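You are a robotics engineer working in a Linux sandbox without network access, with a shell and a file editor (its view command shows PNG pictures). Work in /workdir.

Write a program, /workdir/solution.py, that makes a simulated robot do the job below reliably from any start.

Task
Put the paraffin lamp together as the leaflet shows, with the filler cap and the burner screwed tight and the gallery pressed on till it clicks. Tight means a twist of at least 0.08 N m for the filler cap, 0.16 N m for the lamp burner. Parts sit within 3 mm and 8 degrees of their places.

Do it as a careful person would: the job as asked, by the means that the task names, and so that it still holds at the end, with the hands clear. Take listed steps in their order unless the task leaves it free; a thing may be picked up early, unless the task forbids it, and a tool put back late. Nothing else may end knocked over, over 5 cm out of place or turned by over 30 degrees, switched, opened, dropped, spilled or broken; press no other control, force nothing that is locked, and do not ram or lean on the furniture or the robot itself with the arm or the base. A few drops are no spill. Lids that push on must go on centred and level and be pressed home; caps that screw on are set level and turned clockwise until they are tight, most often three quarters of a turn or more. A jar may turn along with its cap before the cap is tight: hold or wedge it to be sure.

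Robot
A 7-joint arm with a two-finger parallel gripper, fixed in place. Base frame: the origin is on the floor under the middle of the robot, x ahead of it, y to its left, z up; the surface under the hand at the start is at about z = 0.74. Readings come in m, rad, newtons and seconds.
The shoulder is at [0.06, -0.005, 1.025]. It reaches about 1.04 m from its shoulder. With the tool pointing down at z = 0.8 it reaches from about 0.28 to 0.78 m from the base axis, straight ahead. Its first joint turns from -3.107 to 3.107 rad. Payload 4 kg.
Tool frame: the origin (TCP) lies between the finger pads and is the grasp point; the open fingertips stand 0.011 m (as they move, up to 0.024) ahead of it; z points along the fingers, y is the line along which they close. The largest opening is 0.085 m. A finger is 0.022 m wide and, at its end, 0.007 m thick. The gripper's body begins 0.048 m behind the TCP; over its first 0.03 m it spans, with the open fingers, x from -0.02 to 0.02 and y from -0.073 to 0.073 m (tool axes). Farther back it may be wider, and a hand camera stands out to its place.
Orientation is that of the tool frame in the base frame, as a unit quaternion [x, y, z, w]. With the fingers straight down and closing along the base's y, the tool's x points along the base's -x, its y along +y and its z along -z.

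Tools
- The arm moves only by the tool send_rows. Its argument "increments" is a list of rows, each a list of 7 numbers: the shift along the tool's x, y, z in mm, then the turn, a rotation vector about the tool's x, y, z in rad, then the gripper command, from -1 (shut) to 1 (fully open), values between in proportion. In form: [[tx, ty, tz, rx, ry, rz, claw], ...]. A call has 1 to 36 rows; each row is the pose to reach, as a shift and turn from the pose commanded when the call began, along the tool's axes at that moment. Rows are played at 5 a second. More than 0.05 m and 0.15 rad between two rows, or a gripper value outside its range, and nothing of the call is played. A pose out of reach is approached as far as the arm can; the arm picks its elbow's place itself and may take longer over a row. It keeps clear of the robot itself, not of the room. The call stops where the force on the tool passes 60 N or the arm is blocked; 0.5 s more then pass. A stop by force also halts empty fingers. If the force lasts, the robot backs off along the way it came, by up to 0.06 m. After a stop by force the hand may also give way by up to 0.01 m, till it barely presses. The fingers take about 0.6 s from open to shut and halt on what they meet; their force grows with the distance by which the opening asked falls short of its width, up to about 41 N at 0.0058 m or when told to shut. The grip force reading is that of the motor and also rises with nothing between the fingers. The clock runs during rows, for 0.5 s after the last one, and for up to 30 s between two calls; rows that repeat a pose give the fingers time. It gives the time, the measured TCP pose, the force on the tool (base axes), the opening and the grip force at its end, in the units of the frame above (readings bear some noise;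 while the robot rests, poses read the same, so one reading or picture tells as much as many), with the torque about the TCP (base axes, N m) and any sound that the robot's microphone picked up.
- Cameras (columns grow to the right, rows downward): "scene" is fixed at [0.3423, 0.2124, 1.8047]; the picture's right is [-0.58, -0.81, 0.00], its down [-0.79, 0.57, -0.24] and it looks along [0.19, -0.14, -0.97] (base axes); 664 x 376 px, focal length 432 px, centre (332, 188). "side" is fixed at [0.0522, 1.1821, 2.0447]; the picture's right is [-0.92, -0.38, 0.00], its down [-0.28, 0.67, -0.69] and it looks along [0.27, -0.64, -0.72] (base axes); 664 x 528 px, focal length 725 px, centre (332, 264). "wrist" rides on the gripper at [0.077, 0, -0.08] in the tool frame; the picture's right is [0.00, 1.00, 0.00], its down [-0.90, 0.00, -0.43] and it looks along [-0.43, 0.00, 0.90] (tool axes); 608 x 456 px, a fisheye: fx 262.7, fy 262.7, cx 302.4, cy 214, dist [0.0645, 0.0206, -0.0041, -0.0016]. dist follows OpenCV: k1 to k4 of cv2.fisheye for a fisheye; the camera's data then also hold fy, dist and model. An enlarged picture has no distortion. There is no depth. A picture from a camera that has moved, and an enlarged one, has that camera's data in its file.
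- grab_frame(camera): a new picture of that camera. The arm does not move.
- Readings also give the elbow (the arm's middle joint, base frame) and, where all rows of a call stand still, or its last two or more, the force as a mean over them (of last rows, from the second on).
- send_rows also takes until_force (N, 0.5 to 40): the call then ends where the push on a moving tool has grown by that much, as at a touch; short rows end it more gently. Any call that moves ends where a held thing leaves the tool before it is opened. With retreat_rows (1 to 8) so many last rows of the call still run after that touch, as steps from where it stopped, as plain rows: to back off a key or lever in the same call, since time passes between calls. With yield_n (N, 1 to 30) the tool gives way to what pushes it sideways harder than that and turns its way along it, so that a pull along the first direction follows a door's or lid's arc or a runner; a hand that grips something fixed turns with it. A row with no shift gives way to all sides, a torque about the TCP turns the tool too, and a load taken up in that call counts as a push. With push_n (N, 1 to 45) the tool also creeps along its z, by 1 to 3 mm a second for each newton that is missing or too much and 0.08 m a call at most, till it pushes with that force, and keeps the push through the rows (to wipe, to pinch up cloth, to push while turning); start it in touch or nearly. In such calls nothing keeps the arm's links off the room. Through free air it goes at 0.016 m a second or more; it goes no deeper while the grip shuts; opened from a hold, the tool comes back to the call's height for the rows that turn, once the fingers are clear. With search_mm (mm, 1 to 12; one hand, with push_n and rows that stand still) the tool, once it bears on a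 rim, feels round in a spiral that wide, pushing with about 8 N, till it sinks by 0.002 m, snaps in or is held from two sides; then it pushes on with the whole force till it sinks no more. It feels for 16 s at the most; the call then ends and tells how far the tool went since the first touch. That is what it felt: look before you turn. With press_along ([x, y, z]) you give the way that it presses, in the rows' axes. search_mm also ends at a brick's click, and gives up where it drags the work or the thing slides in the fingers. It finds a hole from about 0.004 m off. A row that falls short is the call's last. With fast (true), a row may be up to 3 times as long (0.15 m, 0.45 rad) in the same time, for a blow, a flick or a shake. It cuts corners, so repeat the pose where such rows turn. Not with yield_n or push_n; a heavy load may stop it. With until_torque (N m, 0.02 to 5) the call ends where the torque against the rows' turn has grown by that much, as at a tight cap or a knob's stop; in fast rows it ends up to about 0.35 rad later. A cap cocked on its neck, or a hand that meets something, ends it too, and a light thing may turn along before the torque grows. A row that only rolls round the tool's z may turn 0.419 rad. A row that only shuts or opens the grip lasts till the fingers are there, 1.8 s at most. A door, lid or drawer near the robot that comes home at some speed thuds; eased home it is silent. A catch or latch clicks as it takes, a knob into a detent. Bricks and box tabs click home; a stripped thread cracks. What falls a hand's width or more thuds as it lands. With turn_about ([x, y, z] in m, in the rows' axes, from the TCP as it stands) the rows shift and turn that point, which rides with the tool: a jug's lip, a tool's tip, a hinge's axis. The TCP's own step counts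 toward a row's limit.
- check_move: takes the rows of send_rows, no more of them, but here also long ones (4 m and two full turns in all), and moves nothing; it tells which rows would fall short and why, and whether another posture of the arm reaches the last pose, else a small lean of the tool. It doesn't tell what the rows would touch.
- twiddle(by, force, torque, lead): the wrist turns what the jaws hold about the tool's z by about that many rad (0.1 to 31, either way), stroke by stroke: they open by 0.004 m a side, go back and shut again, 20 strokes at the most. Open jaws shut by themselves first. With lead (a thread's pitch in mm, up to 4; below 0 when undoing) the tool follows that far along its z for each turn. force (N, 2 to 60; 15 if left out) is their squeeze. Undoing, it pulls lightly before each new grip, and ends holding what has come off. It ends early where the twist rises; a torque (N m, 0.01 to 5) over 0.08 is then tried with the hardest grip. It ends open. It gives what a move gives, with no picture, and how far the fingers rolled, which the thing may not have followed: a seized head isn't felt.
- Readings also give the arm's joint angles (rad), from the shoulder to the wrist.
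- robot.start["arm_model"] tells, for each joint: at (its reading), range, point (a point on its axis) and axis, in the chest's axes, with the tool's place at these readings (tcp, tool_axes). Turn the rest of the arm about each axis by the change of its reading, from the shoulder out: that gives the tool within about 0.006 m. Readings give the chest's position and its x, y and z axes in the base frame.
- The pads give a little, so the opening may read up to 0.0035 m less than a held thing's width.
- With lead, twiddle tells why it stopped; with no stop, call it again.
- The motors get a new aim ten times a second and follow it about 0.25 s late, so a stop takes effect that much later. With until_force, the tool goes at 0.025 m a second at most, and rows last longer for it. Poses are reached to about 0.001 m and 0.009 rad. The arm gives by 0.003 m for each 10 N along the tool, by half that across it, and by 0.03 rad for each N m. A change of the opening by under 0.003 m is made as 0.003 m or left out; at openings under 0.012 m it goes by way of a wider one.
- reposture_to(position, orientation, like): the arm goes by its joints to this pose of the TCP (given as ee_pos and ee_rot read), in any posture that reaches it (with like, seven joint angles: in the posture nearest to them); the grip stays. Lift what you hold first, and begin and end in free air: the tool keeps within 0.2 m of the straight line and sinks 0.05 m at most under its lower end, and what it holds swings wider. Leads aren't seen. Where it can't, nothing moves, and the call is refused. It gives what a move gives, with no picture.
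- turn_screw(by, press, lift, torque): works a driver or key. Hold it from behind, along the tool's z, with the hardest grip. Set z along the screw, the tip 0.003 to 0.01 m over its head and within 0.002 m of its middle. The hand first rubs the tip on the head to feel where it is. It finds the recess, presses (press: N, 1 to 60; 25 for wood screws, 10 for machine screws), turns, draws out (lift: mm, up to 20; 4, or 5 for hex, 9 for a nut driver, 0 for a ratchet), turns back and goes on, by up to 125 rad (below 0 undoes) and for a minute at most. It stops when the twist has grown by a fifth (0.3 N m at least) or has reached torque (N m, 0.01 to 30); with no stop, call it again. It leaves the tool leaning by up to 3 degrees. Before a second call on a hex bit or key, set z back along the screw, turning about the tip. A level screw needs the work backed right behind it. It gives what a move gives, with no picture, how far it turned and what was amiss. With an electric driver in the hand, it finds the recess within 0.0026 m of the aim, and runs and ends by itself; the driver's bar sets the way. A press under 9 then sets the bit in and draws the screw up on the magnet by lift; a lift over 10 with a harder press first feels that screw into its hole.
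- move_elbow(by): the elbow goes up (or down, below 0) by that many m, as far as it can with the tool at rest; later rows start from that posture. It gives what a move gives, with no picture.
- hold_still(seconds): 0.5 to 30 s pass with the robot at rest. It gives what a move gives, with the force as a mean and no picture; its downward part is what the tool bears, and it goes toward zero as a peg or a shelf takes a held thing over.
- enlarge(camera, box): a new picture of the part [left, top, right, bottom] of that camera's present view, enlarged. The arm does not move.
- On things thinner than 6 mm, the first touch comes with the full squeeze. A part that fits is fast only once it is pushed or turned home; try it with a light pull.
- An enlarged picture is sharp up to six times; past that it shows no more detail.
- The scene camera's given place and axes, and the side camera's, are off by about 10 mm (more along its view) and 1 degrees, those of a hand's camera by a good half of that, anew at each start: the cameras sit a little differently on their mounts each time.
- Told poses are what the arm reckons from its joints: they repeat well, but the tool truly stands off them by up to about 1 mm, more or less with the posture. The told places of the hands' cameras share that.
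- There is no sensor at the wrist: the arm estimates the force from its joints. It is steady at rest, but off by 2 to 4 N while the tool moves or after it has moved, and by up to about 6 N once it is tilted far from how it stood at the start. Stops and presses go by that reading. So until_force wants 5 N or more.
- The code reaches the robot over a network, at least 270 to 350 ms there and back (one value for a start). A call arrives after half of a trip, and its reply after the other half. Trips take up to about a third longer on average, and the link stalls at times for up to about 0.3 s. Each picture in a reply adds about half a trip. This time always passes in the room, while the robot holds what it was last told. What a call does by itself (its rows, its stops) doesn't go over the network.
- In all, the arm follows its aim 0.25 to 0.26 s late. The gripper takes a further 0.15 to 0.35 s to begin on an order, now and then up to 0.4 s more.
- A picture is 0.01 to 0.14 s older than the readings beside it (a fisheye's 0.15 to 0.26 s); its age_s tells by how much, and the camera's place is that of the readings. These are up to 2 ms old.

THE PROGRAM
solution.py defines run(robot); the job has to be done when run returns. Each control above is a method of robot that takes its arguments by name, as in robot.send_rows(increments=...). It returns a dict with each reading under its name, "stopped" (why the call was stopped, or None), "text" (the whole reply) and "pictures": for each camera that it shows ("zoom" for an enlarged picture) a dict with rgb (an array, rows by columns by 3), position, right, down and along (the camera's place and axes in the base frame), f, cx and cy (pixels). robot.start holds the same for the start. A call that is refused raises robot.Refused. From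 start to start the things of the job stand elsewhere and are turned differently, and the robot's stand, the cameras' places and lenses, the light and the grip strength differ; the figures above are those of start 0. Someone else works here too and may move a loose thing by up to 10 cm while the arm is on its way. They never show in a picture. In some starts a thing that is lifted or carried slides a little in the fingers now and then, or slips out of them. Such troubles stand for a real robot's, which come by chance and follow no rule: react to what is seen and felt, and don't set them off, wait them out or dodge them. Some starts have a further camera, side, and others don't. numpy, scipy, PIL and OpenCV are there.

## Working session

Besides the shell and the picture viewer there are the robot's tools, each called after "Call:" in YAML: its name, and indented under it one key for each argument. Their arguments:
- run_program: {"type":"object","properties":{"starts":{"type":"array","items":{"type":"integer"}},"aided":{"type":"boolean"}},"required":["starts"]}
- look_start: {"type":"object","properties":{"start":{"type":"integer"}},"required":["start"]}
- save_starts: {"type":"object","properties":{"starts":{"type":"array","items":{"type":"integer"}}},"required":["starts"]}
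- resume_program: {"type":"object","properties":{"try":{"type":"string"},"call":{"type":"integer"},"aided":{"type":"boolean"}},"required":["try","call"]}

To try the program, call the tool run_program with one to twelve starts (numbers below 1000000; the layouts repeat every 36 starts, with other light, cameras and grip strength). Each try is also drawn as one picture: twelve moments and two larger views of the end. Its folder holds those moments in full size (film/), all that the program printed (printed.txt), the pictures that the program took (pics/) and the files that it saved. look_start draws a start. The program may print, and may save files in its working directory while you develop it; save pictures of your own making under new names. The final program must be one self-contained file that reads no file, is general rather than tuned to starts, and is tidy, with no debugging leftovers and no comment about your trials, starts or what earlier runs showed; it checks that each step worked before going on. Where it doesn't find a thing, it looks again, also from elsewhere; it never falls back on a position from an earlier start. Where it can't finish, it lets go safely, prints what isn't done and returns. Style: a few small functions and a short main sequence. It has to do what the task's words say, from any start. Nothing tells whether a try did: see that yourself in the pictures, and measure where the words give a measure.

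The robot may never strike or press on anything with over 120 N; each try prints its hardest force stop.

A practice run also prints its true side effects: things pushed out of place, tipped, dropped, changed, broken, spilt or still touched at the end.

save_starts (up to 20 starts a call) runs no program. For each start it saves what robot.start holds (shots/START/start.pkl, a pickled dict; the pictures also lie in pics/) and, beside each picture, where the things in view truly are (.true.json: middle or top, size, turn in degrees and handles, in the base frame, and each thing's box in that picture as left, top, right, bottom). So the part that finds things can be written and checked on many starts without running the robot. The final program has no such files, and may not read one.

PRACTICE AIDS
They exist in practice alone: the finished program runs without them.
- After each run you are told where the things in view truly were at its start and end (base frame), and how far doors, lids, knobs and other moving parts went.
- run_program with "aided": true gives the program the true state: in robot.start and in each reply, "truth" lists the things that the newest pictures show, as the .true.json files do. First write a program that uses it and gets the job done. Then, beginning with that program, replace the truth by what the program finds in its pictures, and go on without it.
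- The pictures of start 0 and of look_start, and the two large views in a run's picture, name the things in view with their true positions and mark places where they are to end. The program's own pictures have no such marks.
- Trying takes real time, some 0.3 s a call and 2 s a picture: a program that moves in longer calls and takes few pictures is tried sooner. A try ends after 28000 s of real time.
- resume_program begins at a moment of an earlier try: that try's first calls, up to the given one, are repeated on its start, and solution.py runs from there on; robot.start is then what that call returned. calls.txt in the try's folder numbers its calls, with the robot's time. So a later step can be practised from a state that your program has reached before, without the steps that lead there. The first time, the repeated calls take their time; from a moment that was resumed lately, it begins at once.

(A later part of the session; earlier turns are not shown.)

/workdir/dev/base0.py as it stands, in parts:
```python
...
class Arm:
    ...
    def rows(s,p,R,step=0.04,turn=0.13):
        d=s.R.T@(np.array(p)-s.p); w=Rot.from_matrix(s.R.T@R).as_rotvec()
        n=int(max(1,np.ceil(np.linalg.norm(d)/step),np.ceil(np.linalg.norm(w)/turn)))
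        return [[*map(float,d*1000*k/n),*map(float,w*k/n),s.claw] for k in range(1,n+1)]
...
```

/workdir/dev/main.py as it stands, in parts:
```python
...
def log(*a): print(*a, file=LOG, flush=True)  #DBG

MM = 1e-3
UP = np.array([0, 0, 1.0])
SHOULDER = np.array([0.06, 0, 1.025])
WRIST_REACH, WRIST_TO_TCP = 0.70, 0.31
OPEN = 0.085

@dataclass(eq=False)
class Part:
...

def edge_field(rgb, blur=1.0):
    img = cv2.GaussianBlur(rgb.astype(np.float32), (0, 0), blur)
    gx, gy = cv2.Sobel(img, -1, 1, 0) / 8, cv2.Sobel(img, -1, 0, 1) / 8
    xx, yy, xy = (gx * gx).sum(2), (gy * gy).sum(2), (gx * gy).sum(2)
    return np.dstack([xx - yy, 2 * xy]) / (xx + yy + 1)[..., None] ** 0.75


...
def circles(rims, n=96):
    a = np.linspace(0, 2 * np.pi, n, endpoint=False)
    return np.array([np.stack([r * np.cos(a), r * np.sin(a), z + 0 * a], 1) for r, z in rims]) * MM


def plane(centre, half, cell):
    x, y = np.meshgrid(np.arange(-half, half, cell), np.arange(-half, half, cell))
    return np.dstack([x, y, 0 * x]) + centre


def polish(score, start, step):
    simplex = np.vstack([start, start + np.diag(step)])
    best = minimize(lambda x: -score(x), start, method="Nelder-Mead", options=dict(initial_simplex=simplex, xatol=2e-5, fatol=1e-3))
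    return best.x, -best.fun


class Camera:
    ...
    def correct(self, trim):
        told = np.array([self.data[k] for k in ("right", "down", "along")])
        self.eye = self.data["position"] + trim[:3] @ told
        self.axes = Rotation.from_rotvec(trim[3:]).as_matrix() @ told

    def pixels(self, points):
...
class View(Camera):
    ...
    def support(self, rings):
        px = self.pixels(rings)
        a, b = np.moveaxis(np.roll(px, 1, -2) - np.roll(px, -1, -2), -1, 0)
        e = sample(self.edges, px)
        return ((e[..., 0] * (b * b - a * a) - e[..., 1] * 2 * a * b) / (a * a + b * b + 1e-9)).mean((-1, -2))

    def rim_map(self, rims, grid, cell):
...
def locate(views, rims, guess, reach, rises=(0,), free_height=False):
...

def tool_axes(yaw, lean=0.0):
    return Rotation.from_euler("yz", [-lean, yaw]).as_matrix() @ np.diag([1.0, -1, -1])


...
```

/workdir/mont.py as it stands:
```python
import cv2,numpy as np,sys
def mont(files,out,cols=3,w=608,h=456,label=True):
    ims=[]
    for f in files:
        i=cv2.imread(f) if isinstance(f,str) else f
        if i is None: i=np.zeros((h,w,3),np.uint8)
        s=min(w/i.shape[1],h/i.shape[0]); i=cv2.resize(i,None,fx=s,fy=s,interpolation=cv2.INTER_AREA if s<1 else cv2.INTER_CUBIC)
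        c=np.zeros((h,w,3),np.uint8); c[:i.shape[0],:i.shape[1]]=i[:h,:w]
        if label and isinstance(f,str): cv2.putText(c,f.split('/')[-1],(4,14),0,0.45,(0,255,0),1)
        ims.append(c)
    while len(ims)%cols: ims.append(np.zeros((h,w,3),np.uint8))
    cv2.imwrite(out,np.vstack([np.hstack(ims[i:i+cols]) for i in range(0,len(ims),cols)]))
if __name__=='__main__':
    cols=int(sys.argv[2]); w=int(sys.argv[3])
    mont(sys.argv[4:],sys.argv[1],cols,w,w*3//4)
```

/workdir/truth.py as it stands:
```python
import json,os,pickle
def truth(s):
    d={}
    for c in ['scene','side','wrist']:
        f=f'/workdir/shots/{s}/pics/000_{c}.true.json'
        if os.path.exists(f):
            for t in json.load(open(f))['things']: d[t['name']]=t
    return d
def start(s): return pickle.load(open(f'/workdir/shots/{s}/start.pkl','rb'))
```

```bash
cd /workdir/dev && cat > det1.py <<'E'
import os,sys; os.chdir('/tmp'); sys.path[:0]=['/workdir/dev','/workdir']
from main import *
from truth import truth
import scipy.ndimage as ni
T=pickle.load(open('/workdir/dev/trims.pkl','rb'))
def load(f): return pickle.load(open(f+'.pkl','rb'))
M={'filler cap':[(12,11)],'wick sleeve':[(7.6,55),(11.3,54)],'lamp burner':[(11.7,50),(15,49),(26,29)],'flame spreader':[(9.9,39.8)],
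'shade ring':[(15.5,11),(21.8,11),(56.7,11),(46.5,3.7)],'chimney gallery':[(25.9,20),(15.5,5),(22.5,19)],'glass chimney':[(18,130),(15.8,130)],'white lamp shade':[(25.6,85.5),(56.5,28)],'smoke cap':[(21.9,22.8)],'green lamp fount':[(61.3,72),(71,55)]}
def smap(V,rims,grid,cell):
    tot=0;W=0
    for v in V:
        px=v.pixels(grid[::4,::4]+UP*rims[0][1]*MM); w=np.exp(-(np.linalg.norm((grid[::4,::4]-v.eye)[...,:2],axis=2)/.25)**2)*(px[...,1]<262)*(px[...,1]>12)*(abs(px[...,0]-304)<270)
        w=cv2.resize(w,grid.shape[1::-1]); tot=tot+w*v.rim_map(rims,grid,cell); W=W+w
    return tot/(W+.3)
for s in T:
    x=T[s]; V=[View(load(f'/workdir/runs/008_start{s}/s{k}')['pic'],x[:6]) for k in range(5)]; tr=truth(s)
    cell=.00125; X,Y=np.meshgrid(np.arange(.3,1,cell),np.arange(-.65,.65,cell)); grid=np.dstack([X,Y,0*X+x[8]+.003]); t0=time.time(); out=[]
    for n,rims in M.items():
        m=smap(V,rims,grid,cell); pk=np.argwhere((m==ni.maximum_filter(m,25))&(m>.3)); pk=sorted(pk,key=lambda k:-m[tuple(k)])[:8]
        d=[np.linalg.norm(grid[tuple(k)][:2]-tr[n]['centre'][:2]) for k in pk]; rank=int(np.argmin(d)); 
        o=[k for i,k in enumerate(pk) if i!=rank][0]; near=min(tr,key=lambda q:np.linalg.norm(grid[tuple(o)][:2]-tr[q]['centre'][:2]))
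        out.append('%s %s %.1f/%.1f%s'%(n.split()[-1][:4],rank if d[rank]<.009 else 'X',m[tuple(pk[rank])],m[tuple(o)],'('+near.split()[-1][:4]+')' if m[tuple(o)]>.8*m[tuple(pk[rank])] else ''))
    print(s,' | '.join(out),round(time.time()-t0))
E
time python3 det1.py
```

```text
0 cap 1 4.0/4.2(burn) | slee 0 5.9/4.9(burn) | burn 0 5.0/3.1 | spre 0 4.9/4.3(burn) | ring 0 5.2/2.5 | gall 0 4.5/3.7(cap) | chim 0 3.2/3.0(burn) | shad 0 5.8/2.0 | cap 0 5.1/4.1(gall) | foun 0 5.0/1.6 18
3 cap 2 3.5/4.0(burn) | slee 0 5.4/4.8(burn) | burn 0 5.0/2.7 | spre 0 5.0/4.5(burn) | ring 0 4.7/2.2 | gall 0 4.1/3.7(cap) | chim X 2.0/2.4(shad) | shad 0 5.2/2.1 | cap 0 4.5/3.6 | foun 0 4.7/1.5 21
6 cap 4 3.1/4.1(burn) | slee 0 6.6/4.6 | burn 0 5.7/3.1 | spre 0 5.7/3.8 | ring 0 5.5/2.6 | gall 0 5.0/3.9 | chim X 2.1/3.0(shad) | shad 0 6.2/2.5 | cap 0 5.1/4.4(gall) | foun 0 5.3/1.5 18
11 cap 2 3.4/4.1(cap) | slee 0 5.9/4.3 | burn 0 5.4/2.6 | spre 0 5.5/3.7 | ring 0 5.1/2.5 | gall 0 4.5/3.3 | chim 0 2.3/2.2(shad) | shad 0 5.0/2.2 | cap 0 4.5/4.0(gall) | foun 0 4.5/1.6 22
15 cap X 3.6/4.1(cap) | slee 0 6.2/4.7 | burn 0 5.5/2.6 | spre 0 5.6/4.1 | ring 0 5.5/2.7 | gall 0 4.6/3.7(cap) | chim X 2.7/2.6(burn) | shad 0 5.9/2.2 | cap 0 5.0/4.2(gall) | foun 0 5.0/1.3 21
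17 cap 3 3.2/3.8(burn) | slee 0 5.4/4.4(burn) | burn 0 5.1/2.6 | spre 0 5.2/4.0 | ring 0 5.2/2.4 | gall 0 4.5/3.7(cap) | chim 1 2.4/2.5(shad) | shad 0 2.9/2.3 | cap 0 4.6/3.9(gall) | foun 0 5.0/1.4 20
19 cap 0 4.7/4.2(cap) | slee 0 5.7/4.6(burn) | burn 0 5.6/2.8 | spre 0 5.4/4.0 | ring 0 5.1/2.6 | gall 0 4.7/3.6 | chim 0 2.6/2.5(cap) | shad 0 5.1/2.3 | cap 0 4.9/4.0(gall) | foun 0 5.0/1.8 19
22 cap 6 2.7/3.8(cap) | slee 0 5.7/4.8(burn) | burn 0 5.2/2.6 | spre 0 5.4/4.2 | ring 0 5.0/2.6 | gall 0 4.3/3.6(cap) | chim 0 3.2/2.6(burn) | shad 0 5.8/2.5 | cap 0 4.6/4.0(burn) | foun 0 4.8/1.5 18
27 cap 2 3.8/4.0(cap) | slee 0 6.2/4.7 | burn 0 5.5/2.9 | spre 0 5.3/3.8 | ring 0 5.4/2.5 | gall 0 4.5/3.7(cap) | chim 0 4.2/2.4 | shad 0 5.3/2.4 | cap 0 5.0/4.1(gall) | foun 0 5.3/1.6 17
31 cap 0 4.6/3.8(cap) | slee 0 6.3/4.5 | burn 0 5.5/2.6 | spre 0 5.5/3.9 | ring 0 5.4/2.6 | gall 0 4.6/3.6 | chim 1 2.6/2.6(cap) | shad 0 2.4/2.2(ring) | cap 0 5.0/4.3(gall) | foun 0 5.3/1.3 17
33 cap 0 4.3/3.9(cap) | slee 1 4.9/5.1(burn) | burn 0 4.8/2.7 | spre 0 5.0/4.8(burn) | ring 0 4.6/2.4 | gall 0 3.9/3.5(cap) | chim X 3.5/2.7 | shad 0 5.5/2.6 | cap 0 4.5/3.7(burn) | foun 0 4.6/1.3 19
35 cap 0 4.3/4.0(cap) | slee 0 5.9/4.8(burn) | burn 0 5.3/2.7 | spre 0 5.6/3.9 | ring 0 5.2/2.7 | gall 0 4.5/3.5 | chim X 2.2/3.0(foun) | shad 0 5.9/2.4 | cap 0 4.8/4.1(gall) | foun 0 5.1/1.3 15
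real	3m47.491s
user	3m31.756s
sys	0m18.679s
```

```bash
cd /workdir && python3 - <<'E'
from truth import *
for s in [3,6,15,33,35,22,17,31]:
    t=truth(s); print(s,[(n,t[n]['centre']) for n in ('glass chimney','filler cap','white lamp shade')])
E
python3 mont.py v/a.png 3 608 runs/008_start3/s{0,4}.png runs/008_start15/s{0,4}.png runs/008_start33/s{1,3}.png runs/008_start17/s{0,4}.png runs/008_start35/s0.png
```

```text
3 [('glass chimney', [0.704, 0.437, 0.809]), ('filler cap', [0.767, -0.297, 0.747]), ('white lamp shade', [0.592, 0.401, 0.787])]
6 [('glass chimney', [0.804, 0.455, 0.805]), ('filler cap', [0.851, -0.264, 0.747]), ('white lamp shade', [0.579, 0.375, 0.787])]
15 [('glass chimney', [0.834, 0.351, 0.805]), ('filler cap', [0.854, -0.381, 0.747]), ('white lamp shade', [0.592, 0.251, 0.787])]
33 [('glass chimney', [0.859, 0.332, 0.805]), ('filler cap', [0.714, -0.343, 0.751]), ('white lamp shade', [0.583, 0.261, 0.787])]
35 [('glass chimney', [0.804, 0.304, 0.805]), ('filler cap', [0.711, -0.305, 0.751]), ('white lamp shade', [0.598, 0.276, 0.787])]
22 [('glass chimney', [0.722, 0.32, 0.809]), ('filler cap', [0.858, -0.241, 0.747]), ('white lamp shade', [0.593, 0.307, 0.787])]
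17 [('glass chimney', [0.457, -0.537, 0.805]), ('filler cap', [0.534, 0.24, 0.747]), ('white lamp shade', [0.708, -0.451, 0.787])]
31 [('glass chimney', [0.47, -0.554, 0.805]), ('filler cap', [0.572, 0.109, 0.751]), ('white lamp shade', [0.697, -0.486, 0.787])]
```

View /workdir/v/a.png

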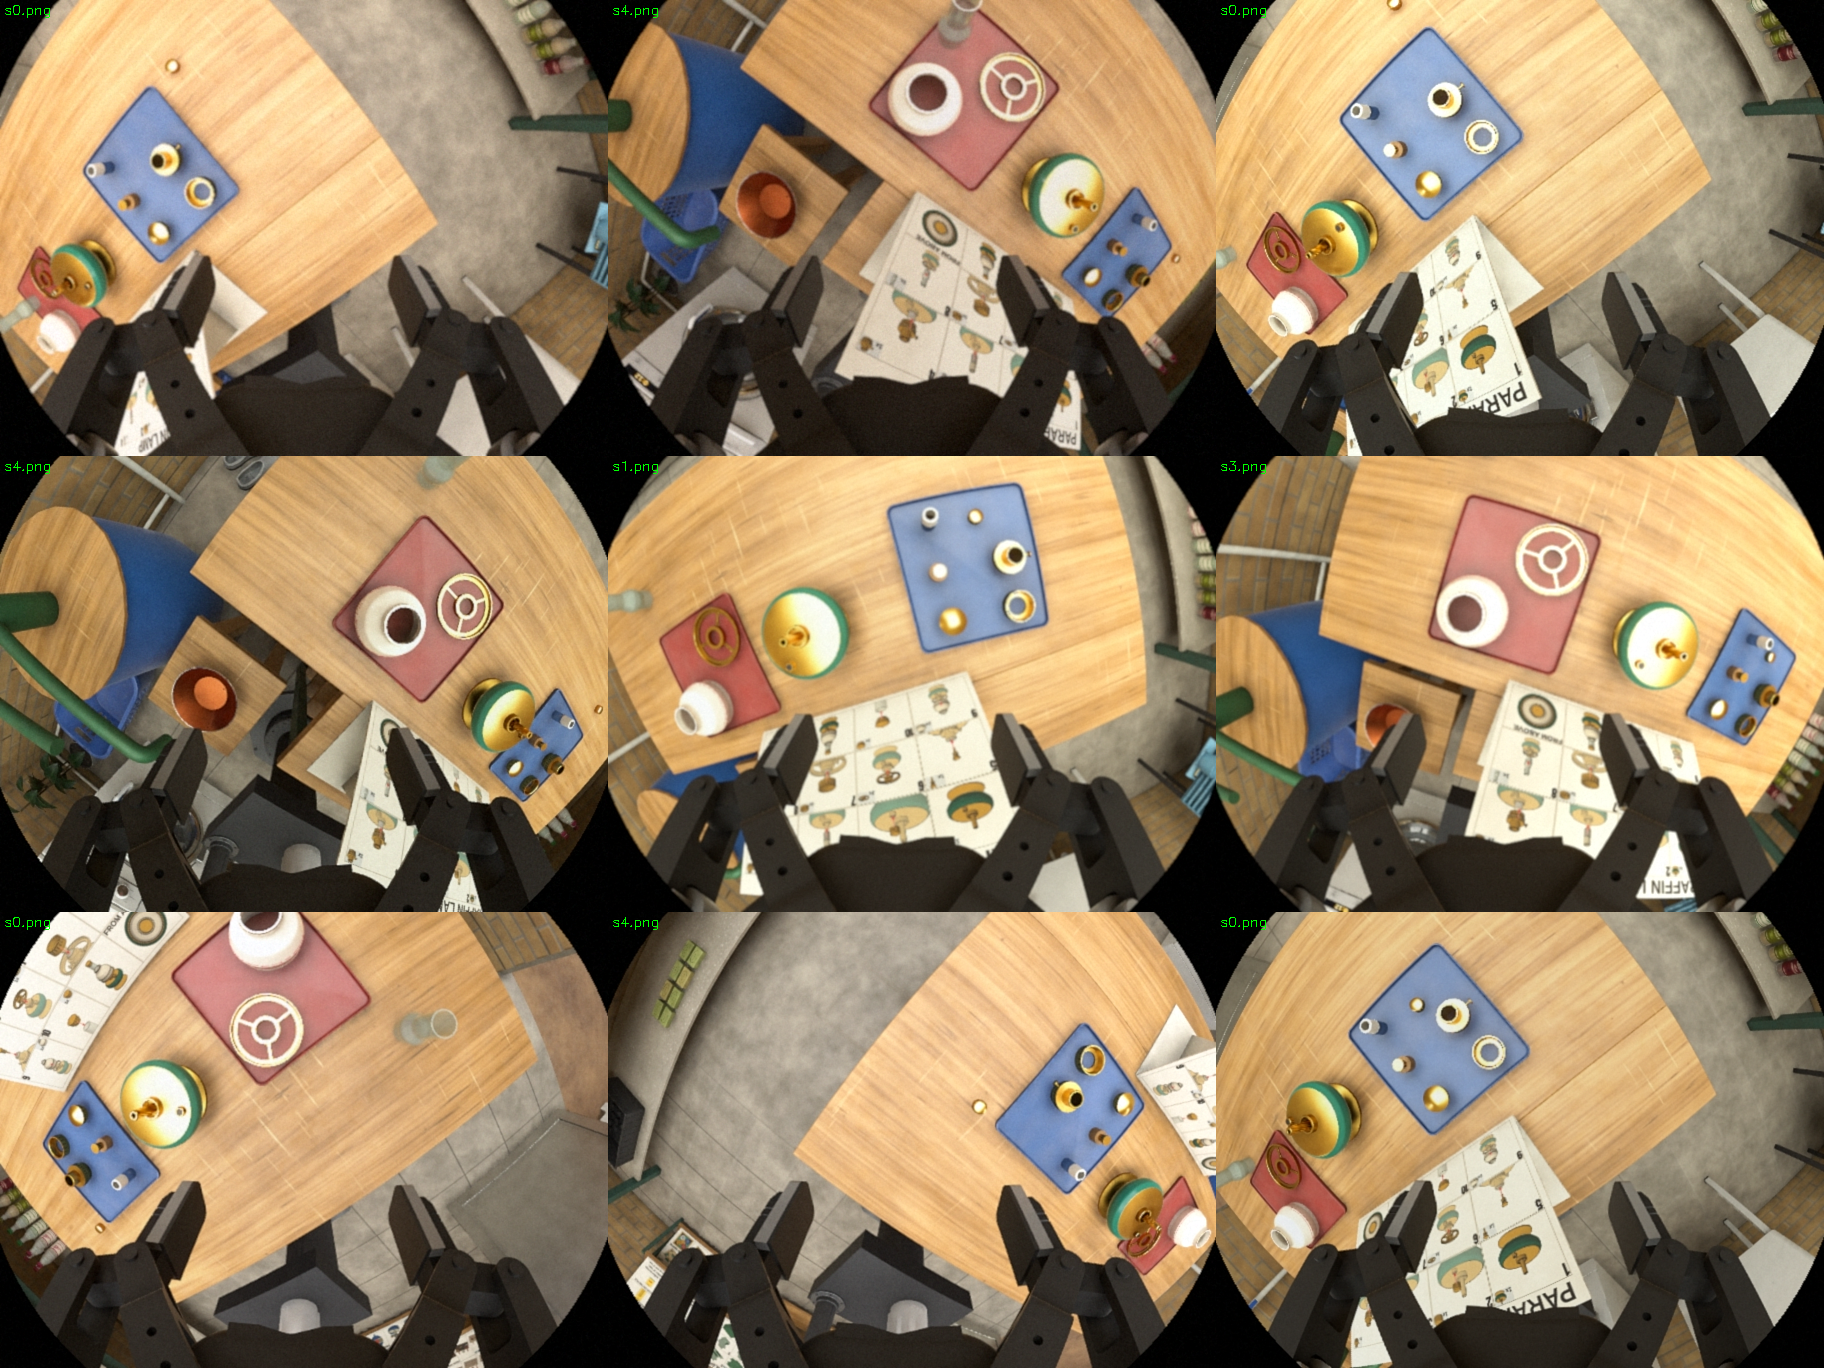

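```bash
cd /workdir/dev && cp main.py main1.py && python3 - <<'E'
src=open('main1.py').read()
head=src[:src.index('@dataclass')]
vis=src[src.index('def edge_field'):src.index('def tool_axes')]
new=head.replace('WRIST_REACH, WRIST_TO_TCP = 0.70, 0.31','WRIST_REACH, WRIST_TO_TCP = 0.695, 0.31').rstrip()+'''
TABLE = 0.74
SURE = 2.0


@dataclass(eq=False)
class Part:
    name: str
    rims: list
    height: float
    radius: float
    width: float = 0
    depth: float = 0
    seat: float = 0
    lean: float = 0
    loose: float = 0
    torque: float = 0


FOUNT = Part("green lamp fount", [(61.3, 75.7), (61.3, 75.7), (13.4, 88), (15.8, 88), (16.75, 87), (3.9, 129), (5.8, 129), (7, 127.7)], 129, 72)
NECK = [(4.9, 86), (6.25, 85.8), (7.25, 84.8)]
CAP = Part("filler cap", [(11.7, 12.3)], 15, 12, 24, 10, 77, loose=5, torque=0.13)
WICK = Part("wick sleeve", [(7.6, 55), (10.1, 55), (11.2, 53.8), (11.4, 30)], 55, 12, 23, 18, 76)
BURNER = Part("lamp burner", [(11.7, 50), (14.3, 50), (26, 29)], 50, 36, 30, 16, 76.5, loose=6.3, torque=0.22)
SPREADER = Part("flame spreader", [(9.9, 36.8)], 37, 14, 20, 10, 110.5)
RING = Part("shade ring", [(15.5, 11), (21.8, 11), (54.4, 11), (56.7, 11), (46.5, 3.7)], 11, 57, 43.6, 7, 105.3)
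GALLERY = Part("chimney gallery", [(25.9, 20), (23.8, 20), (22.1, 18.2), (15.5, 5)], 20, 26, 52, 13, 116.5, loose=2)
CHIMNEY = Part("glass chimney", [(18, 130), (15.8, 130)], 130, 26, 36, 30, 121.5)
SHADE = Part("white lamp shade", [(28.8, 85.5), (25.6, 85.5)], 86, 56, 57, 11, 108, 0.8)
SMOKE = Part("smoke cap", [(21.9, 22.8)], 30, 22, 43, 17, 243)
PARTS = [CAP, WICK, BURNER, SPREADER, RING, GALLERY, CHIMNEY, SHADE, SMOKE]
OUTLINES = {
    FOUNT: [(61.3, 72), (71, 55)], SHADE: [(25.6, 85.5), (56.5, 28)], RING: [(15.5, 11), (21.8, 11), (56.7, 11), (46.5, 3.7)],
    BURNER: [(11.7, 50), (15, 49), (26, 29)], GALLERY: [(25.9, 20), (15.5, 5), (22.5, 19)], SMOKE: [(21.9, 22.8)],
    WICK: [(7.6, 55), (11.3, 54)], SPREADER: [(9.9, 39.8)], CAP: [(12, 11)], CHIMNEY: [(18, 130), (15.8, 130)]}


'''+vis+'''def table_map(views, rims, grid, cell):
    total = weights = 0
    for view in views:
        coarse = grid[::4, ::4] + UP * rims[0][1] * MM
        u, v = np.moveaxis(view.pixels(coarse), -1, 0)
        weight = np.exp(-(np.linalg.norm((coarse - view.eye)[..., :2], axis=2) / 0.25) ** 2) * (12 < v) * (v < 262) * (abs(u - 304) < 270)
        weight = cv2.resize(weight, grid.shape[1::-1])
        x, y, w, h = cv2.boundingRect(np.uint8(weight > 0.15))
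        box, score = np.s_[max(0, y - 50):y + h + 50, max(0, x - 50):x + w + 50], np.zeros_like(weight)
        score[box] = view.rim_map(rims, grid[box], cell)
        weight *= weight > 0.15
        total, weights = total + weight * score, weights + weight
    return total / (weights + 0.3)


def tool_axes(yaw, lean=0.0):
    return Rotation.from_euler("yz", [-lean, yaw]).as_matrix() @ np.diag([1.0, -1, -1])


def azimuth(p):
    return np.arctan2(p[1] - SHOULDER[1], p[0] - SHOULDER[0])


def heading(yaw):
    return np.array([np.cos(yaw), np.sin(yaw), 0])


def level(p, z):
    return np.r_[p[:2], z]


def fingertip(width):
    return np.sqrt(0.0568 ** 2 - (width / 2 - 0.00544) ** 2) - 0.03203


def overreach(p, yaw, lean):
    return np.linalg.norm(p - WRIST_TO_TCP * tool_axes(yaw, lean)[:, 2] - SHOULDER) - WRIST_REACH


def within_reach(p, yaw, lean):
    while overreach(p, yaw, lean) > 0.015:
        p = p - 0.005 * heading(azimuth(p))
    return p


class Arm:
    def __init__(self, robot):
        self.robot, self.claw, self.trim, self.heard = robot, 1.0, np.zeros(6), []
        self.read(robot.start)
        pic = robot.start["pictures"]["wrist"]
        self.lens = {k: pic[k] for k in ("f", "cx", "cy", "dist")}
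        self.size = np.array(pic["rgb"].shape[1::-1])
        self.mount = {k: self.R.T @ pic[k] for k in ("right", "down", "along")}
        self.offset = self.R.T @ (pic["position"] - self.p)
        self.n = 0  #DBG

    def read(self, reply, aim=None):
        self.p, self.R = np.array(reply["ee_pos"]), Rotation.from_quat(reply["ee_rot"]).as_matrix()
        self.width, self.stopped = reply["grip_width"], reply["stopped"]
        self.heard += [line for line in reply["text"].splitlines() if line.startswith("heard")]
        self.last = reply  #DBG
        if 'heard' in reply['text']: log('  HEARD', self.heard[-1])  #DBG
        if aim is None or self.stopped or np.linalg.norm(aim[0] - self.p) > 4 * MM:
            self.aim = self.p, self.R
        else:
            drift = Rotation.from_matrix(aim[1].T @ self.R).as_rotvec()
            self.aim = aim[0] + 0.2 * (self.p - aim[0]), aim[1] @ Rotation.from_rotvec(0.2 * drift).as_matrix()
        turn = np.arctan2(self.R[0, 1], -self.R[1, 1]) - azimuth(self.p)
        if aim is None or self.stopped:
            self.yaw = azimuth(self.p) + (turn + np.pi) % (2 * np.pi) - np.pi
            self.lean = np.arctan2(self.R[2, 0], -self.R[2, 2])
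        return reply

    def move(self, p, yaw=None, lean=None, step=0.04, **how):
        start = np.r_[self.aim[0], self.yaw, self.lean]
        goal = np.r_[p, self.yaw if yaw is None else yaw, self.lean if lean is None else lean]
        n = int(np.ceil(max(1, np.linalg.norm((goal - start)[:3]) / step, np.linalg.norm((goal - start)[3:]) / 0.12)))
        path = np.linspace(start, goal, n + 1)[1:]
        for first in range(0, n, 24):
            (origin, axes), rows = self.aim, []
            for pose in path[first:first + 24]:
                turn = Rotation.from_matrix(axes.T @ tool_axes(*pose[3:])).as_rotvec()
                rows.append([*(axes.T @ (pose[:3] - origin) / MM).tolist(), *turn.tolist(), self.claw])
            self.yaw, self.lean = pose[3:]
            reply = self.read(self.robot.send_rows(increments=rows, **how), (pose[:3], tool_axes(*pose[3:])))
            log('   move', p * 1e3, goal[3:], 'err', (self.p - p) * 1e3, 'rot', Rotation.from_matrix(self.R @ tool_axes(*pose[3:]).T).as_rotvec() * 1e3, 'F', reply['ft_force'], 'q', np.array(reply['joint angles']), 'w', reply['grip_width'], (reply['stopped'] or '')[:90], how or '')  #DBG
            if self.stopped:
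                return False
        return True

    def jaws(self, width):
        self.claw = float(np.clip(2 * width / OPEN - 1, -1, 1))
        reply = self.read(self.robot.send_rows(increments=[[0, 0, 0, 0, 0, 0, self.claw]]), self.aim)
        log('   jaws', width, reply['grip_width'], reply['finger_force'], reply['ft_force'])  #DBG

    def unfold(self, p, yaw, lean):
        R = tool_axes(yaw, lean)
        turn = azimuth(p - WRIST_TO_TCP * R[:, 2])
        self.read(self.robot.reposture_to(position=p.tolist(), orientation=Rotation.from_matrix(R).as_quat().tolist(), like=[turn, 0.7, 0, 1.3, 0, 1.1 - lean, yaw - turn]))

    def look(self, points=None, tag=''):
        if points is None:
            r = self.robot.grab_frame(camera="wrist"); pic = r["pictures"]["wrist"]
        else:
            told = dict(self.lens, position=self.p + self.R @ self.offset, **{k: self.R @ v for k, v in self.mount.items()})
            px = Camera(told, self.trim).pixels(points).reshape(-1, 2)
            middle, half = (px.min(0) + px.max(0)) / 2, max(np.ptp(px, axis=0).max() / 2 + 6, 38)
            middle = np.clip(middle, 20, self.size - 20)
            box = [*np.maximum(middle - half, 0).tolist(), *np.minimum(middle + half, self.size).tolist()]
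            r = self.robot.enlarge(camera="wrist", box=box); pic = r["pictures"]["zoom"]
        self.truth = r.get('truth')  #DBG
        self.n += 1; name = f'{self.n:03d}_{tag}'.replace(' ', '_')  #DBG
        pickle.dump(dict(pic={k: v for k, v in pic.items() if k != 'rgb'}, p=self.p, R=self.R, trim=self.trim, truth=r.get('truth'), w=self.width, yaw=self.yaw, lean=self.lean), open(name + '.pkl', 'wb'))  #DBG
        cv2.imwrite(name + '.png', pic['rgb'][..., ::-1])  #DBG
        return View(pic, self.trim)


def around(foot, rims, margin):
    return circles([(r + margin / MM, z) for r, z in rims], 16) + foot


def grasp_point(part, foot, yaw, lean):
    R = tool_axes(yaw, lean)
    edge = 0.0077 * min(1, lean / 0.8)
    low = (0.011 - edge) * np.sin(lean)
    return foot + UP * ((part.height - part.depth) * MM + low) + edge * R[:, 0] - fingertip(part.width * MM) * R[:, 2]


def opening(part):
    return min(OPEN, (part.width + 14) * MM)


def clearance(p, R, opening, posts):
    half, tip = opening / 2 / MM, fingertip(opening) / MM
    fingers = [(0, s * y, z, r) for s in (-1, 1) for y, z, r in ((half + 2, tip - 12, 12), (half + 18, tip - 50, 16), (half / 2 + 32, -55, 20))]
    balls = np.array(fingers + [(0, 0, -70, 24), (0, 0, -110, 45), (0, 0, -170, 50), (0, 0, -240, 50), (82, 0, -92, 24), (55, 0, -150, 45), (-48, 0, -120, 24)]) * MM
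    centres = p + balls[:, :3] @ R.T
    gaps = [np.hypot(np.maximum(0, np.linalg.norm((centres - top)[:, :2], axis=1) - radius), np.maximum(0, centres[:, 2] - top[2])) - balls[:, 3] for top, radius in posts]
    return np.min(gaps, initial=1)


def choose_pose(part, foot, leans, posts):
    options = []
    for lean in leans:
        for turn in np.arange(-2.4, 2.41, 0.2):
            yaw = azimuth(foot) + turn
            p = grasp_point(part, foot, yaw, lean)
            gap = clearance(p, tool_axes(yaw, lean), opening(part), posts)
            strain = max(0, overreach(p, yaw, lean), overreach(p + UP * 0.05, yaw, lean))
            options.append((min(gap, 0.02) / 0.01 - strain / 0.004 - 0.2 * abs(turn) - lean, yaw, lean, gap, strain))
    log('  pose', np.array(max(options)) * [1, 1, 1, 1e3, 1e3])  #DBG
    return max(options)[1:3]


def things(tr):  #DBG
    return {t['name']: t for t in (tr['things'] if isinstance(tr, dict) else tr or [])}  #DBG
def tlog(arm, *parts):  #DBG
    T = things(arm.truth)  #DBG
    if T: log('    TRUTH', *[(T[p.name]['centre'], T[p.name]['foot_top_z'][0], 'yaw', T[p.name]['yaw'], 'tilt', T[p.name]['tilt']) if p.name in T else None for p in parts])  #DBG


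class Job:
    def __init__(self, robot):
        self.arm, self.fitted = Arm(robot), [FOUNT]
        self.places, self.lamp = {}, np.array([0, 0, TABLE])

    def posts(self, but):
        loose = [(foot + UP * p.height * MM, p.radius * MM) for p, foot in self.places.items() if p is not but and p not in self.fitted]
        built = [(self.lamp + UP * (p.seat + p.height) * MM, p.radius * MM) for p in self.fitted if p not in (FOUNT, CAP)]
        return loose + built + [(self.lamp + UP * 0.076, FOUNT.radius * MM), (self.lamp + UP * 0.129, 0.007)]

    def top(self):
        return self.lamp[2] + max(p.seat + p.height for p in self.fitted) * MM

    def travel(self, p, yaw, lean, hang=0.03):
        arm = self.arm
        z = max(self.top(), self.lamp[2] + 0.135) + hang + 0.012
        if arm.p[2] < z - 0.005:
            arm.move(within_reach(level(arm.aim[0], z), arm.yaw, arm.lean))
        arm.move(within_reach(level(p, max(z, p[2])), yaw, lean), yaw, lean)
        if p[2] < z:
            arm.move(p)

    def survey(self):
        views = []
        for radius, lean, turns in ((0.50, 0.25, (-0.75, -0.38, 0, 0.38, 0.75)), (0.68, 0.55, (0.68, 0.34, 0, -0.34, -0.68))):
            for yaw in turns:
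                self.travel(level(SHOULDER, 1.08) + radius * heading(yaw), yaw, lean)
                views.append(self.arm.look(None, 'survey'))
        return views

    def spot_parts(self, views, parts):
        cell = 1.4 * MM
        grid = plane(np.array([0.65, 0, self.lamp[2] + 0.003]), 0.7, cell)[:, 220:-220]
        free = np.ones(grid.shape[:2])
        for view in views:
            view.correct(self.arm.trim)
        for part in parts:
            if part is FOUNT and self.places:
                self.places[part] = self.lamp
            elif part not in self.fitted or part is FOUNT:
                score = table_map(views, OUTLINES[part], grid, cell) * free
                self.places[part] = grid.reshape(-1, 3)[score.argmax()]
                d = np.linalg.norm(grid - self.places[part], axis=2); log('  spot', part.name, self.places[part] * 1e3, round(score.max(), 1), round(score[d > .02].max(), 1))  #DBG
            else:
                continue
            free *= np.linalg.norm((grid - self.places[part])[..., :2], axis=2) > (part.radius + 11) * MM

    def calibrate(self):
        arm, foot = self.arm, level(self.places[FOUNT], TABLE)
        yaw, top = azimuth(foot), foot + UP * 0.19
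        out, side = heading(yaw), heading(yaw + np.pi / 2)
        poses = [(top + UP * 0.06 - 0.04 * out, 0, 0), (top, 1.9, 0), (top, 0, 0), (top, -1.9, 0), (top - 0.077 * out + 0.05 * side, 0, 0), (top - 0.077 * out - 0.05 * side, 0, 0), (top - 0.05 * out, 0, 0.7)]
        views, seen = [], []
        for p, turn, lean in poses:
            self.travel(p, yaw + turn, lean)
            view = arm.look(around(foot, FOUNT.rims, 0.02), 'cal')
            foot, score = locate([view], FOUNT.rims, foot, 0.022, np.arange(-15, 16, 3) * MM if not views else np.arange(-6, 7, 3) * MM, True)
            views.append(view)
            seen.append(view.axes @ (foot + UP * 0.09 - view.eye))
            log('cal', foot * 1e3, score)  #DBG

        def misfit(x):
            for view in views:
                view.correct(x[:6])
            gaps = [v.eye + s @ v.axes - UP * 0.09 - x[6:] for v, s in zip(views, seen)]
            return np.r_[np.ravel(gaps) / (0.3 * MM), x[:3] / 0.006, x[3:6] / 0.012]

        x = least_squares(misfit, np.r_[arm.trim, foot], x_scale=0.01, loss="soft_l1").x
        log('trim', x * 1e3, 'res', abs(misfit(x)[:-6].reshape(-1, 3).T * .3).max(1))  #DBG
        arm.trim, self.lamp = x[:6], x[6:]
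        self.find_neck(views)
        return abs(misfit(x)).max() < 8

    def find_neck(self, views):
        spots = np.array([self.lamp + 0.048 * heading(a) for a in np.arange(0, 2 * np.pi, 0.01)])
        score = sum(v.support(spots[:, None, None] + circles(NECK, 32)) for v in views)
        self.neck, score = locate(views, NECK, spots[score.argmax()], 0.003)
        log('  neck', (self.neck - self.lamp) * 1e3, score)  #DBG

    def pick(self, part):
        arm, foot = self.arm, self.places[part]
        high = level(self.neck if part is CAP else self.lamp, self.top() + 0.015)
        leans = [l for l in np.arange(part.lean, 1.15, 0.1) if overreach(grasp_point(part, high, azimuth(high), l), azimuth(high), l) < 0.01]
        yaw, lean = choose_pose(part, foot, leans, self.posts(part))
        over = foot + UP * (part.height * MM + 0.16) - tool_axes(yaw, lean) @ arm.offset
        self.travel(within_reach(level(over, max(over[2], self.lamp[2] + 0.17)), yaw, lean), yaw, lean)
        views = [arm.look(around(foot, part.rims, 0.015), part.name + ' over')]
        foot, score = locate(views, part.rims, foot, 0.014, (-0.003, 0, 0.003))
        log('  over', foot * 1e3, score); tlog(arm, part)  #DBG
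        if score < SURE:
            return None
        arm.jaws(opening(part))
        hover = grasp_point(part, foot, yaw, lean) + UP * (part.depth * MM + 0.015)
        arm.move(within_reach(level(hover, arm.aim[0][2]), yaw, lean))
        arm.move(hover)
        views.append(arm.look(around(foot, part.rims, 0.008), part.name + ' hover'))
        foot, score = locate(views, part.rims, foot, 0.004, np.arange(-5, 6) * MM, True)
        log('  hover', (foot - UP * self.lamp[2]) * 1e3, score, [v.support(circles(part.rims) + foot) for v in views])  #DBG
        if min(v.support(circles(part.rims) + foot) for v in views) < SURE * 0.7:
            return None
        self.places[part] = foot
        arm.move(grasp_point(part, foot, yaw, lean), until_force=10)
        at, score = locate([arm.look(around(foot, part.rims + [(part.radius, 0)], 0.004), part.name + ' last')], part.rims, foot, 0.003)
        log('  last', (at - foot) * 1e3, score)  #DBG
        if score < SURE * 0.7:
            return None
        arm.jaws(0)
        if abs(arm.width / MM - part.width + 1) > 3:
            arm.jaws(opening(part))
            return None
        at, score = locate([arm.look(around(foot, part.rims + [(part.radius, 0)], 0.004), part.name + ' grip')], part.rims, foot, 0.003)
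        log('  grip', (at - foot) * 1e3, score, 'top in tool', arm.R.T @ (at + UP * part.height * MM - arm.p) * 1e3); tlog(arm, part)  #DBG
        axis = arm.R.T @ UP * [1, 0, 1]
        hold = arm.R.T @ (at + UP * part.height * MM - arm.p), np.arctan2(axis[0], -axis[2])
        arm.move(arm.aim[0] + UP * 0.035)
        return hold

    def check_hold(self, part, hold, tag):
        arm, (top, lean) = self.arm, hold
        rings = circles(part.rims) - UP * part.height * MM
        foot = arm.p + arm.R @ top - UP * part.height * MM
        view = arm.look(around(foot, part.rims + [(part.radius, 0)], 0.006), part.name + tag)
        foot, s3 = locate([view], part.rims, foot, 0.008, np.arange(-10, 9, 1.5) * MM, True)
        start = np.r_[arm.R.T @ (foot + UP * part.height * MM - arm.p), lean / 20]
        x, score = polish(lambda x: view.support(arm.p + (rings @ tool_axes(0, x[3] * 20) + x[:3]) @ arm.R.T), start, [0.3 * MM] * 4)
        log('  held' + tag, '3dof', (start[:3] - top) * 1e3, round(s3, 1), '4dof', (x[:3] - top) * 1e3, 'pitch deg', np.degrees(x[3] * 20 - lean).round(1), round(score, 1), 'y', (x[1] * 1e3).round(2))  #DBG
        T = things(arm.truth).get(part.name)  #DBG
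        if T: log('    true top in tool', arm.R.T @ (np.r_[T['centre'][:2], T['foot_top_z'][1]] - arm.p) * 1e3, 'tilt', T['tilt'])  #DBG
        if np.linalg.norm((x[:3] - top)[::2]) > 2 * MM or abs(x[3] * 20 - lean) > 0.05:
            log('  SLID')  #DBG
            return x[:3], x[3] * 20
        return np.array([top[0], x[1], top[2]]), lean

    def aim(self, part):
        guides = {SHADE: [FOUNT, RING, GALLERY], SMOKE: [CHIMNEY]}.get(part, [p for p in self.fitted if p is not CAP][-3:] + [FOUNT])
        rims = [(r, z + p.seat) for p in dict.fromkeys(guides) for r, z in p.rims]
        view = self.arm.look(around(self.lamp, rims, 0.01), part.name + ' target')
        at, score = locate([view], rims, self.lamp, 0.005 if part is not WICK else .012)
        log('  target', (at - self.lamp) * 1e3, score); tlog(self.arm, FOUNT)  #DBG
        if part is SMOKE:
            return at
        self.lamp = at
        if part is CAP:
            self.find_neck([view])
        return self.neck if part is CAP else at

    def insert(self, part, hold):
        arm, target = self.arm, self.neck if part is CAP else self.lamp
        rest = (part.seat + part.loose) * MM
        yaw = choose_pose(part, target + UP * rest, [hold[1]], self.posts(part))[0] if part is CAP else azimuth(target)

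        def tcp(foot):
            return foot + UP * part.height * MM - tool_axes(yaw, hold[1]) @ hold[0]

        above = self.top() + 0.012
        stand_off = level(target, above) - heading(azimuth(target) if part is not CAP else yaw) * (part.radius * MM + (0.04 if part is not SHADE else 0.085))
        self.travel(tcp(stand_off), yaw, hold[1], tcp(0 * UP)[2])
        if arm.width < (part.width - 5) * MM:
            log('  LOST'); arm.look(None, 'lost'); tlog(arm, part)  #DBG
            return None
        hold = self.check_hold(part, hold, ' held')
        target = self.aim(part)
        arm.move(tcp(level(target, above)), yaw, hold[1])
        if part is CAP:
            arm.move(tcp(target + UP * 0.092))
        seated = arm.move(tcp(target + UP * (rest + 0.003)), step=0.0025, until_force=7)
        if seated:
            arm.move(tcp(target + UP * (rest - 0.003)), step=0.0006, until_force=6)
        log('  SEAT', part.name, (arm.p + arm.R @ hold[0] - UP * (part.height * MM + rest) - target) * 1e3, seated, bool(arm.stopped))  #DBG
        hold = self.check_hold(part, hold, ' seated')
        gap = (arm.p + arm.R @ hold[0])[2] - part.height * MM - rest - target[2]
        if gap > 3 * MM:
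            log('  BLOCKED', gap)  #DBG
            arm.move(tcp(level(target, above)))
            return hold
        self.places[part] = target + UP * rest
        arm.jaws(opening(part))
        arm.move(arm.aim[0] + UP * (part.depth * MM + 0.02 if part is not SHADE else 0.08))
        return True

    def inspect(self, part, rise):
        want = level(self.places[part], self.lamp[2] + (part.seat + rise) * MM)
        view = self.arm.look(around(want, part.rims, 0.012), part.name + ' done')
        got, score = locate([view], part.rims, want, 0.006, np.arange(-4, 9) * MM, True)
        log('  done', (got - want) * 1e3, score); tlog(self.arm, part, FOUNT)  #DBG
        return True

    def screw(self, part):
        arm, foot = self.arm, self.places[part]
        yaw, half = azimuth(foot), 1.0
        if part is CAP:
            yaw, half = yaw + (np.arctan2(*(self.neck - self.lamp)[1::-1]) - yaw + np.pi / 2) % np.pi - np.pi / 2, 0.7
        p = grasp_point(part, foot, yaw, 0)
        self.travel(p + UP * 0.02, yaw + half, 0)
        turned = 0
        while turned < 22:
            arm.move(p - UP * min(part.loose, turned * 2.5 / 6.283) * MM, yaw + half, 0)
            r = arm.read(arm.robot.twiddle(by=2 * half, force=20, torque=part.torque, lead=2.5))
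            arm.claw = 2 * arm.width / OPEN - 1
            rolled = float(r['text'].split('fingers rolled:')[1].split()[0])
            turned += rolled
            log('  TWIDDLE', round(turned, 2), 'yaw', round(arm.yaw - yaw, 2), 'err', (arm.p - p) * 1e3, r['text'][r['text'].index('fingers rolled'):].replace(chr(10), ' '))  #DBG
            if arm.stopped:
                break
        arm.jaws(opening(part))
        arm.move(arm.aim[0] + UP * (part.depth * MM + 0.02))

    def press(self, part):
        arm, rim = self.arm, self.places[part] + UP * part.height * MM
        self.travel(rim + UP * 0.035, azimuth(rim), 0, 0.02)
        arm.jaws(0.044)
        arm.move(rim + UP * (fingertip(0.044) + 0.003))
        for push in (12, 18, 24, 30, 36, 42):
            r = arm.read(arm.robot.send_rows(increments=[[0, 0, 0, 0, 0, 0, arm.claw]] * 12, push_n=push))
            log('  PRESS', push, (arm.p - UP * fingertip(.044) - rim) * 1e3, r['ft_force'], arm.width)  #DBG
            if 'heard' in r['text']:
                break
        arm.move(rim + UP * 0.045)

    def fit(self, part):
        for _ in range(3):
            hold = self.pick(part)
            for _ in range(3):
                if isinstance(hold, tuple):
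                    hold = self.insert(part, hold)
            if hold is True:
                self.inspect(part, part.loose)
                if part.loose:
                    self.screw(part) if part.torque else self.press(part)
                    self.inspect(part, 0)
                self.fitted.append(part)
                return True
            if hold is not None:
                return False
            self.arm.jaws(OPEN) if self.arm.width < .003 else None
            self.spot_parts(self.survey(), OUTLINES)
        return False


def run(robot):
    job = Job(robot)
    arm = job.arm
    arm.read(robot.send_rows(increments=[[0, 0, -k * (1.14 - arm.p[2]) / 4 / MM, 0, 0, 0, 1] for k in range(1, 5)]))
    arm.unfold(level(SHOULDER, 1.14) + 0.45 * heading(-0.6), -0.6, 0.2)
    views = job.survey()
    job.spot_parts(views, [FOUNT])
    job.calibrate()
    job.spot_parts(views, OUTLINES)
    for part in PARTS:
        log('==', part.name, arm.last['clock'])  #DBG
        if not job.fit(part):
            print('not done:', part.name)
            break
    arm.move(level(arm.p, max(arm.p[2], job.top() + .05)))
    arm.move(arm.p - heading(azimuth(arm.p)) * 0.1 + UP * .03)
    log('END', arm.last['clock'])  #DBG
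'''
open('main.py','w').write(new)
E
cp main.py ../solution.py; cd /tmp && python3 -c "
import sys; sys.path.insert(0,'/workdir/dev')
from main import *
R=tool_axes(.7,.3); print(np.arctan2(R[0,1],-R[1,1]),np.arctan2(R[2,0],-R[2,2])); a=R.T@UP; print(np.arctan2(a[0],-a[2]), UP@tool_axes(0,.3), a)"; df -h /workdir | tail -1
```

```text
0.7 0.30000000000000004
0.30000000000000004 [ 0.3   0.   -0.96] [ 0.3   0.   -0.96]
/dev/vda        252G  2.7G   79G   4% /
```

Call:
run_program:
  starts: [15,17]
  aided: true

```text
start 15: the program ran to its end; ended at 488 s after 196 calls; force stops 0; side effects: lamp spreader is still touched; picture: runs/013_start15/film.png
truly, at the start (base frame, m): green lamp fount middle [0.616, -0.037, 0.804], turned -44.0 degrees; wick sleeve middle [0.73, -0.23, 0.771], turned 90.0 degrees; flame spreader middle [0.65, -0.225, 0.765], turned 90.0 degrees; shade ring middle [0.708, 0.157, 0.749], turned 90.0 degrees; glass chimney middle [0.834, 0.351, 0.805], turned 50.0 degrees; white lamp shade middle [0.592, 0.251, 0.787], turned 90.0 degrees; smoke cap middle [0.57, -0.23, 0.759], turned 90.0 degrees; filler cap middle [0.854, -0.381, 0.747], turned -72.0 degrees; lamp burner middle [0.65, -0.346, 0.769], turned 90.0 degrees; chimney gallery middle [0.57, -0.345, 0.754], turned 180.0 degrees; barrel pump handle middle [0.223, 0.678, 1.001], turned to -0.0 degrees (shut 0.0, open 40.0); lamp leaflet middle [0.383, -0.041, 0.873], turned 91.0 degrees; red lamp tray middle [0.65, 0.205, 0.745], turned 90.0 degrees
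truly, at the end (base frame, m): green lamp fount middle [0.616, -0.038, 0.804], turned -49.0 degrees; wick sleeve middle [0.615, -0.037, 0.843], turned 107.0 degrees; flame spreader middle [0.519, -0.03, 0.937], turned 90.0 degrees; shade ring middle [0.708, 0.157, 0.749], turned 90.0 degrees; glass chimney middle [0.834, 0.351, 0.805], turned 50.0 degrees; white lamp shade middle [0.592, 0.251, 0.787], turned 90.0 degrees; smoke cap middle [0.57, -0.23, 0.759], turned 90.0 degrees; filler cap middle [0.613, -0.086, 0.825], turned -13.0 degrees; lamp burner middle [0.613, -0.033, 0.842], turned -56.0 degrees; chimney gallery middle [0.57, -0.345, 0.754], turned -180.0 degrees; lamp leaflet middle [0.383, -0.041, 0.873], turned 91.0 degrees; red lamp tray middle [0.65, 0.205, 0.745], turned 90.0 degrees; blue lamp tray middle [0.65, -0.285, 0.752], turned 90.0 degrees
truly, parts that move: barrel pump handle turns from 0 (shut) to 40 (open) degrees: -0 at the start, -0 to -0 on the way, -0 at the end
not done: flame spreader

start 17: the program ran to its end; ended at 531 s after 224 calls; force stops 0; side effects: lamp spreader is still touched; picture: runs/013_start17/film.png
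truly, at the start (base frame, m): green lamp fount middle [0.61, -0.16, 0.804], turned -90.0 degrees; wick sleeve middle [0.57, 0.03, 0.771], turned -90.0 degrees; flame spreader middle [0.65, 0.025, 0.765], turned -90.0 degrees; shade ring middle [0.592, -0.357, 0.749], turned -90.0 degrees; glass chimney middle [0.457, -0.537, 0.805], turned 94.0 degrees; white lamp shade middle [0.708, -0.451, 0.787], turned -90.0 degrees; smoke cap middle [0.73, 0.03, 0.759], turned -90.0 degrees; filler cap middle [0.534, 0.24, 0.747], turned 49.0 degrees; lamp burner middle [0.65, 0.145, 0.769], turned -90.0 degrees; chimney gallery middle [0.73, 0.145, 0.754], turned 0.0 degrees; red lamp tray middle [0.65, -0.405, 0.745], turned -90.0 degrees
truly, at the end (base frame, m): green lamp fount middle [0.608, -0.159, 0.804], turned -94.0 degrees; wick sleeve middle [0.608, -0.16, 0.843], turned -113.0 degrees; flame spreader middle [0.514, -0.134, 0.934], turned -109.0 degrees; shade ring middle [0.592, -0.357, 0.749], turned -90.0 degrees; glass chimney middle [0.457, -0.537, 0.805], turned 94.0 degrees; white lamp shade middle [0.708, -0.451, 0.787], turned -90.0 degrees; smoke cap middle [0.729, 0.03, 0.759], turned -90.0 degrees; filler cap middle [0.572, -0.191, 0.825], turned 23.0 degrees; lamp burner middle [0.605, -0.164, 0.842], turned 58.0 degrees; chimney gallery middle [0.73, 0.145, 0.754], turned 0.0 degrees; blue lamp tray middle [0.65, 0.085, 0.752], turned -90.0 degrees; red lamp tray middle [0.65, -0.405, 0.745], turned -90.0 degrees; lamp leaflet middle [0.91, -0.163, 0.873], turned -85.0 degrees
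not done: flame spreader
```

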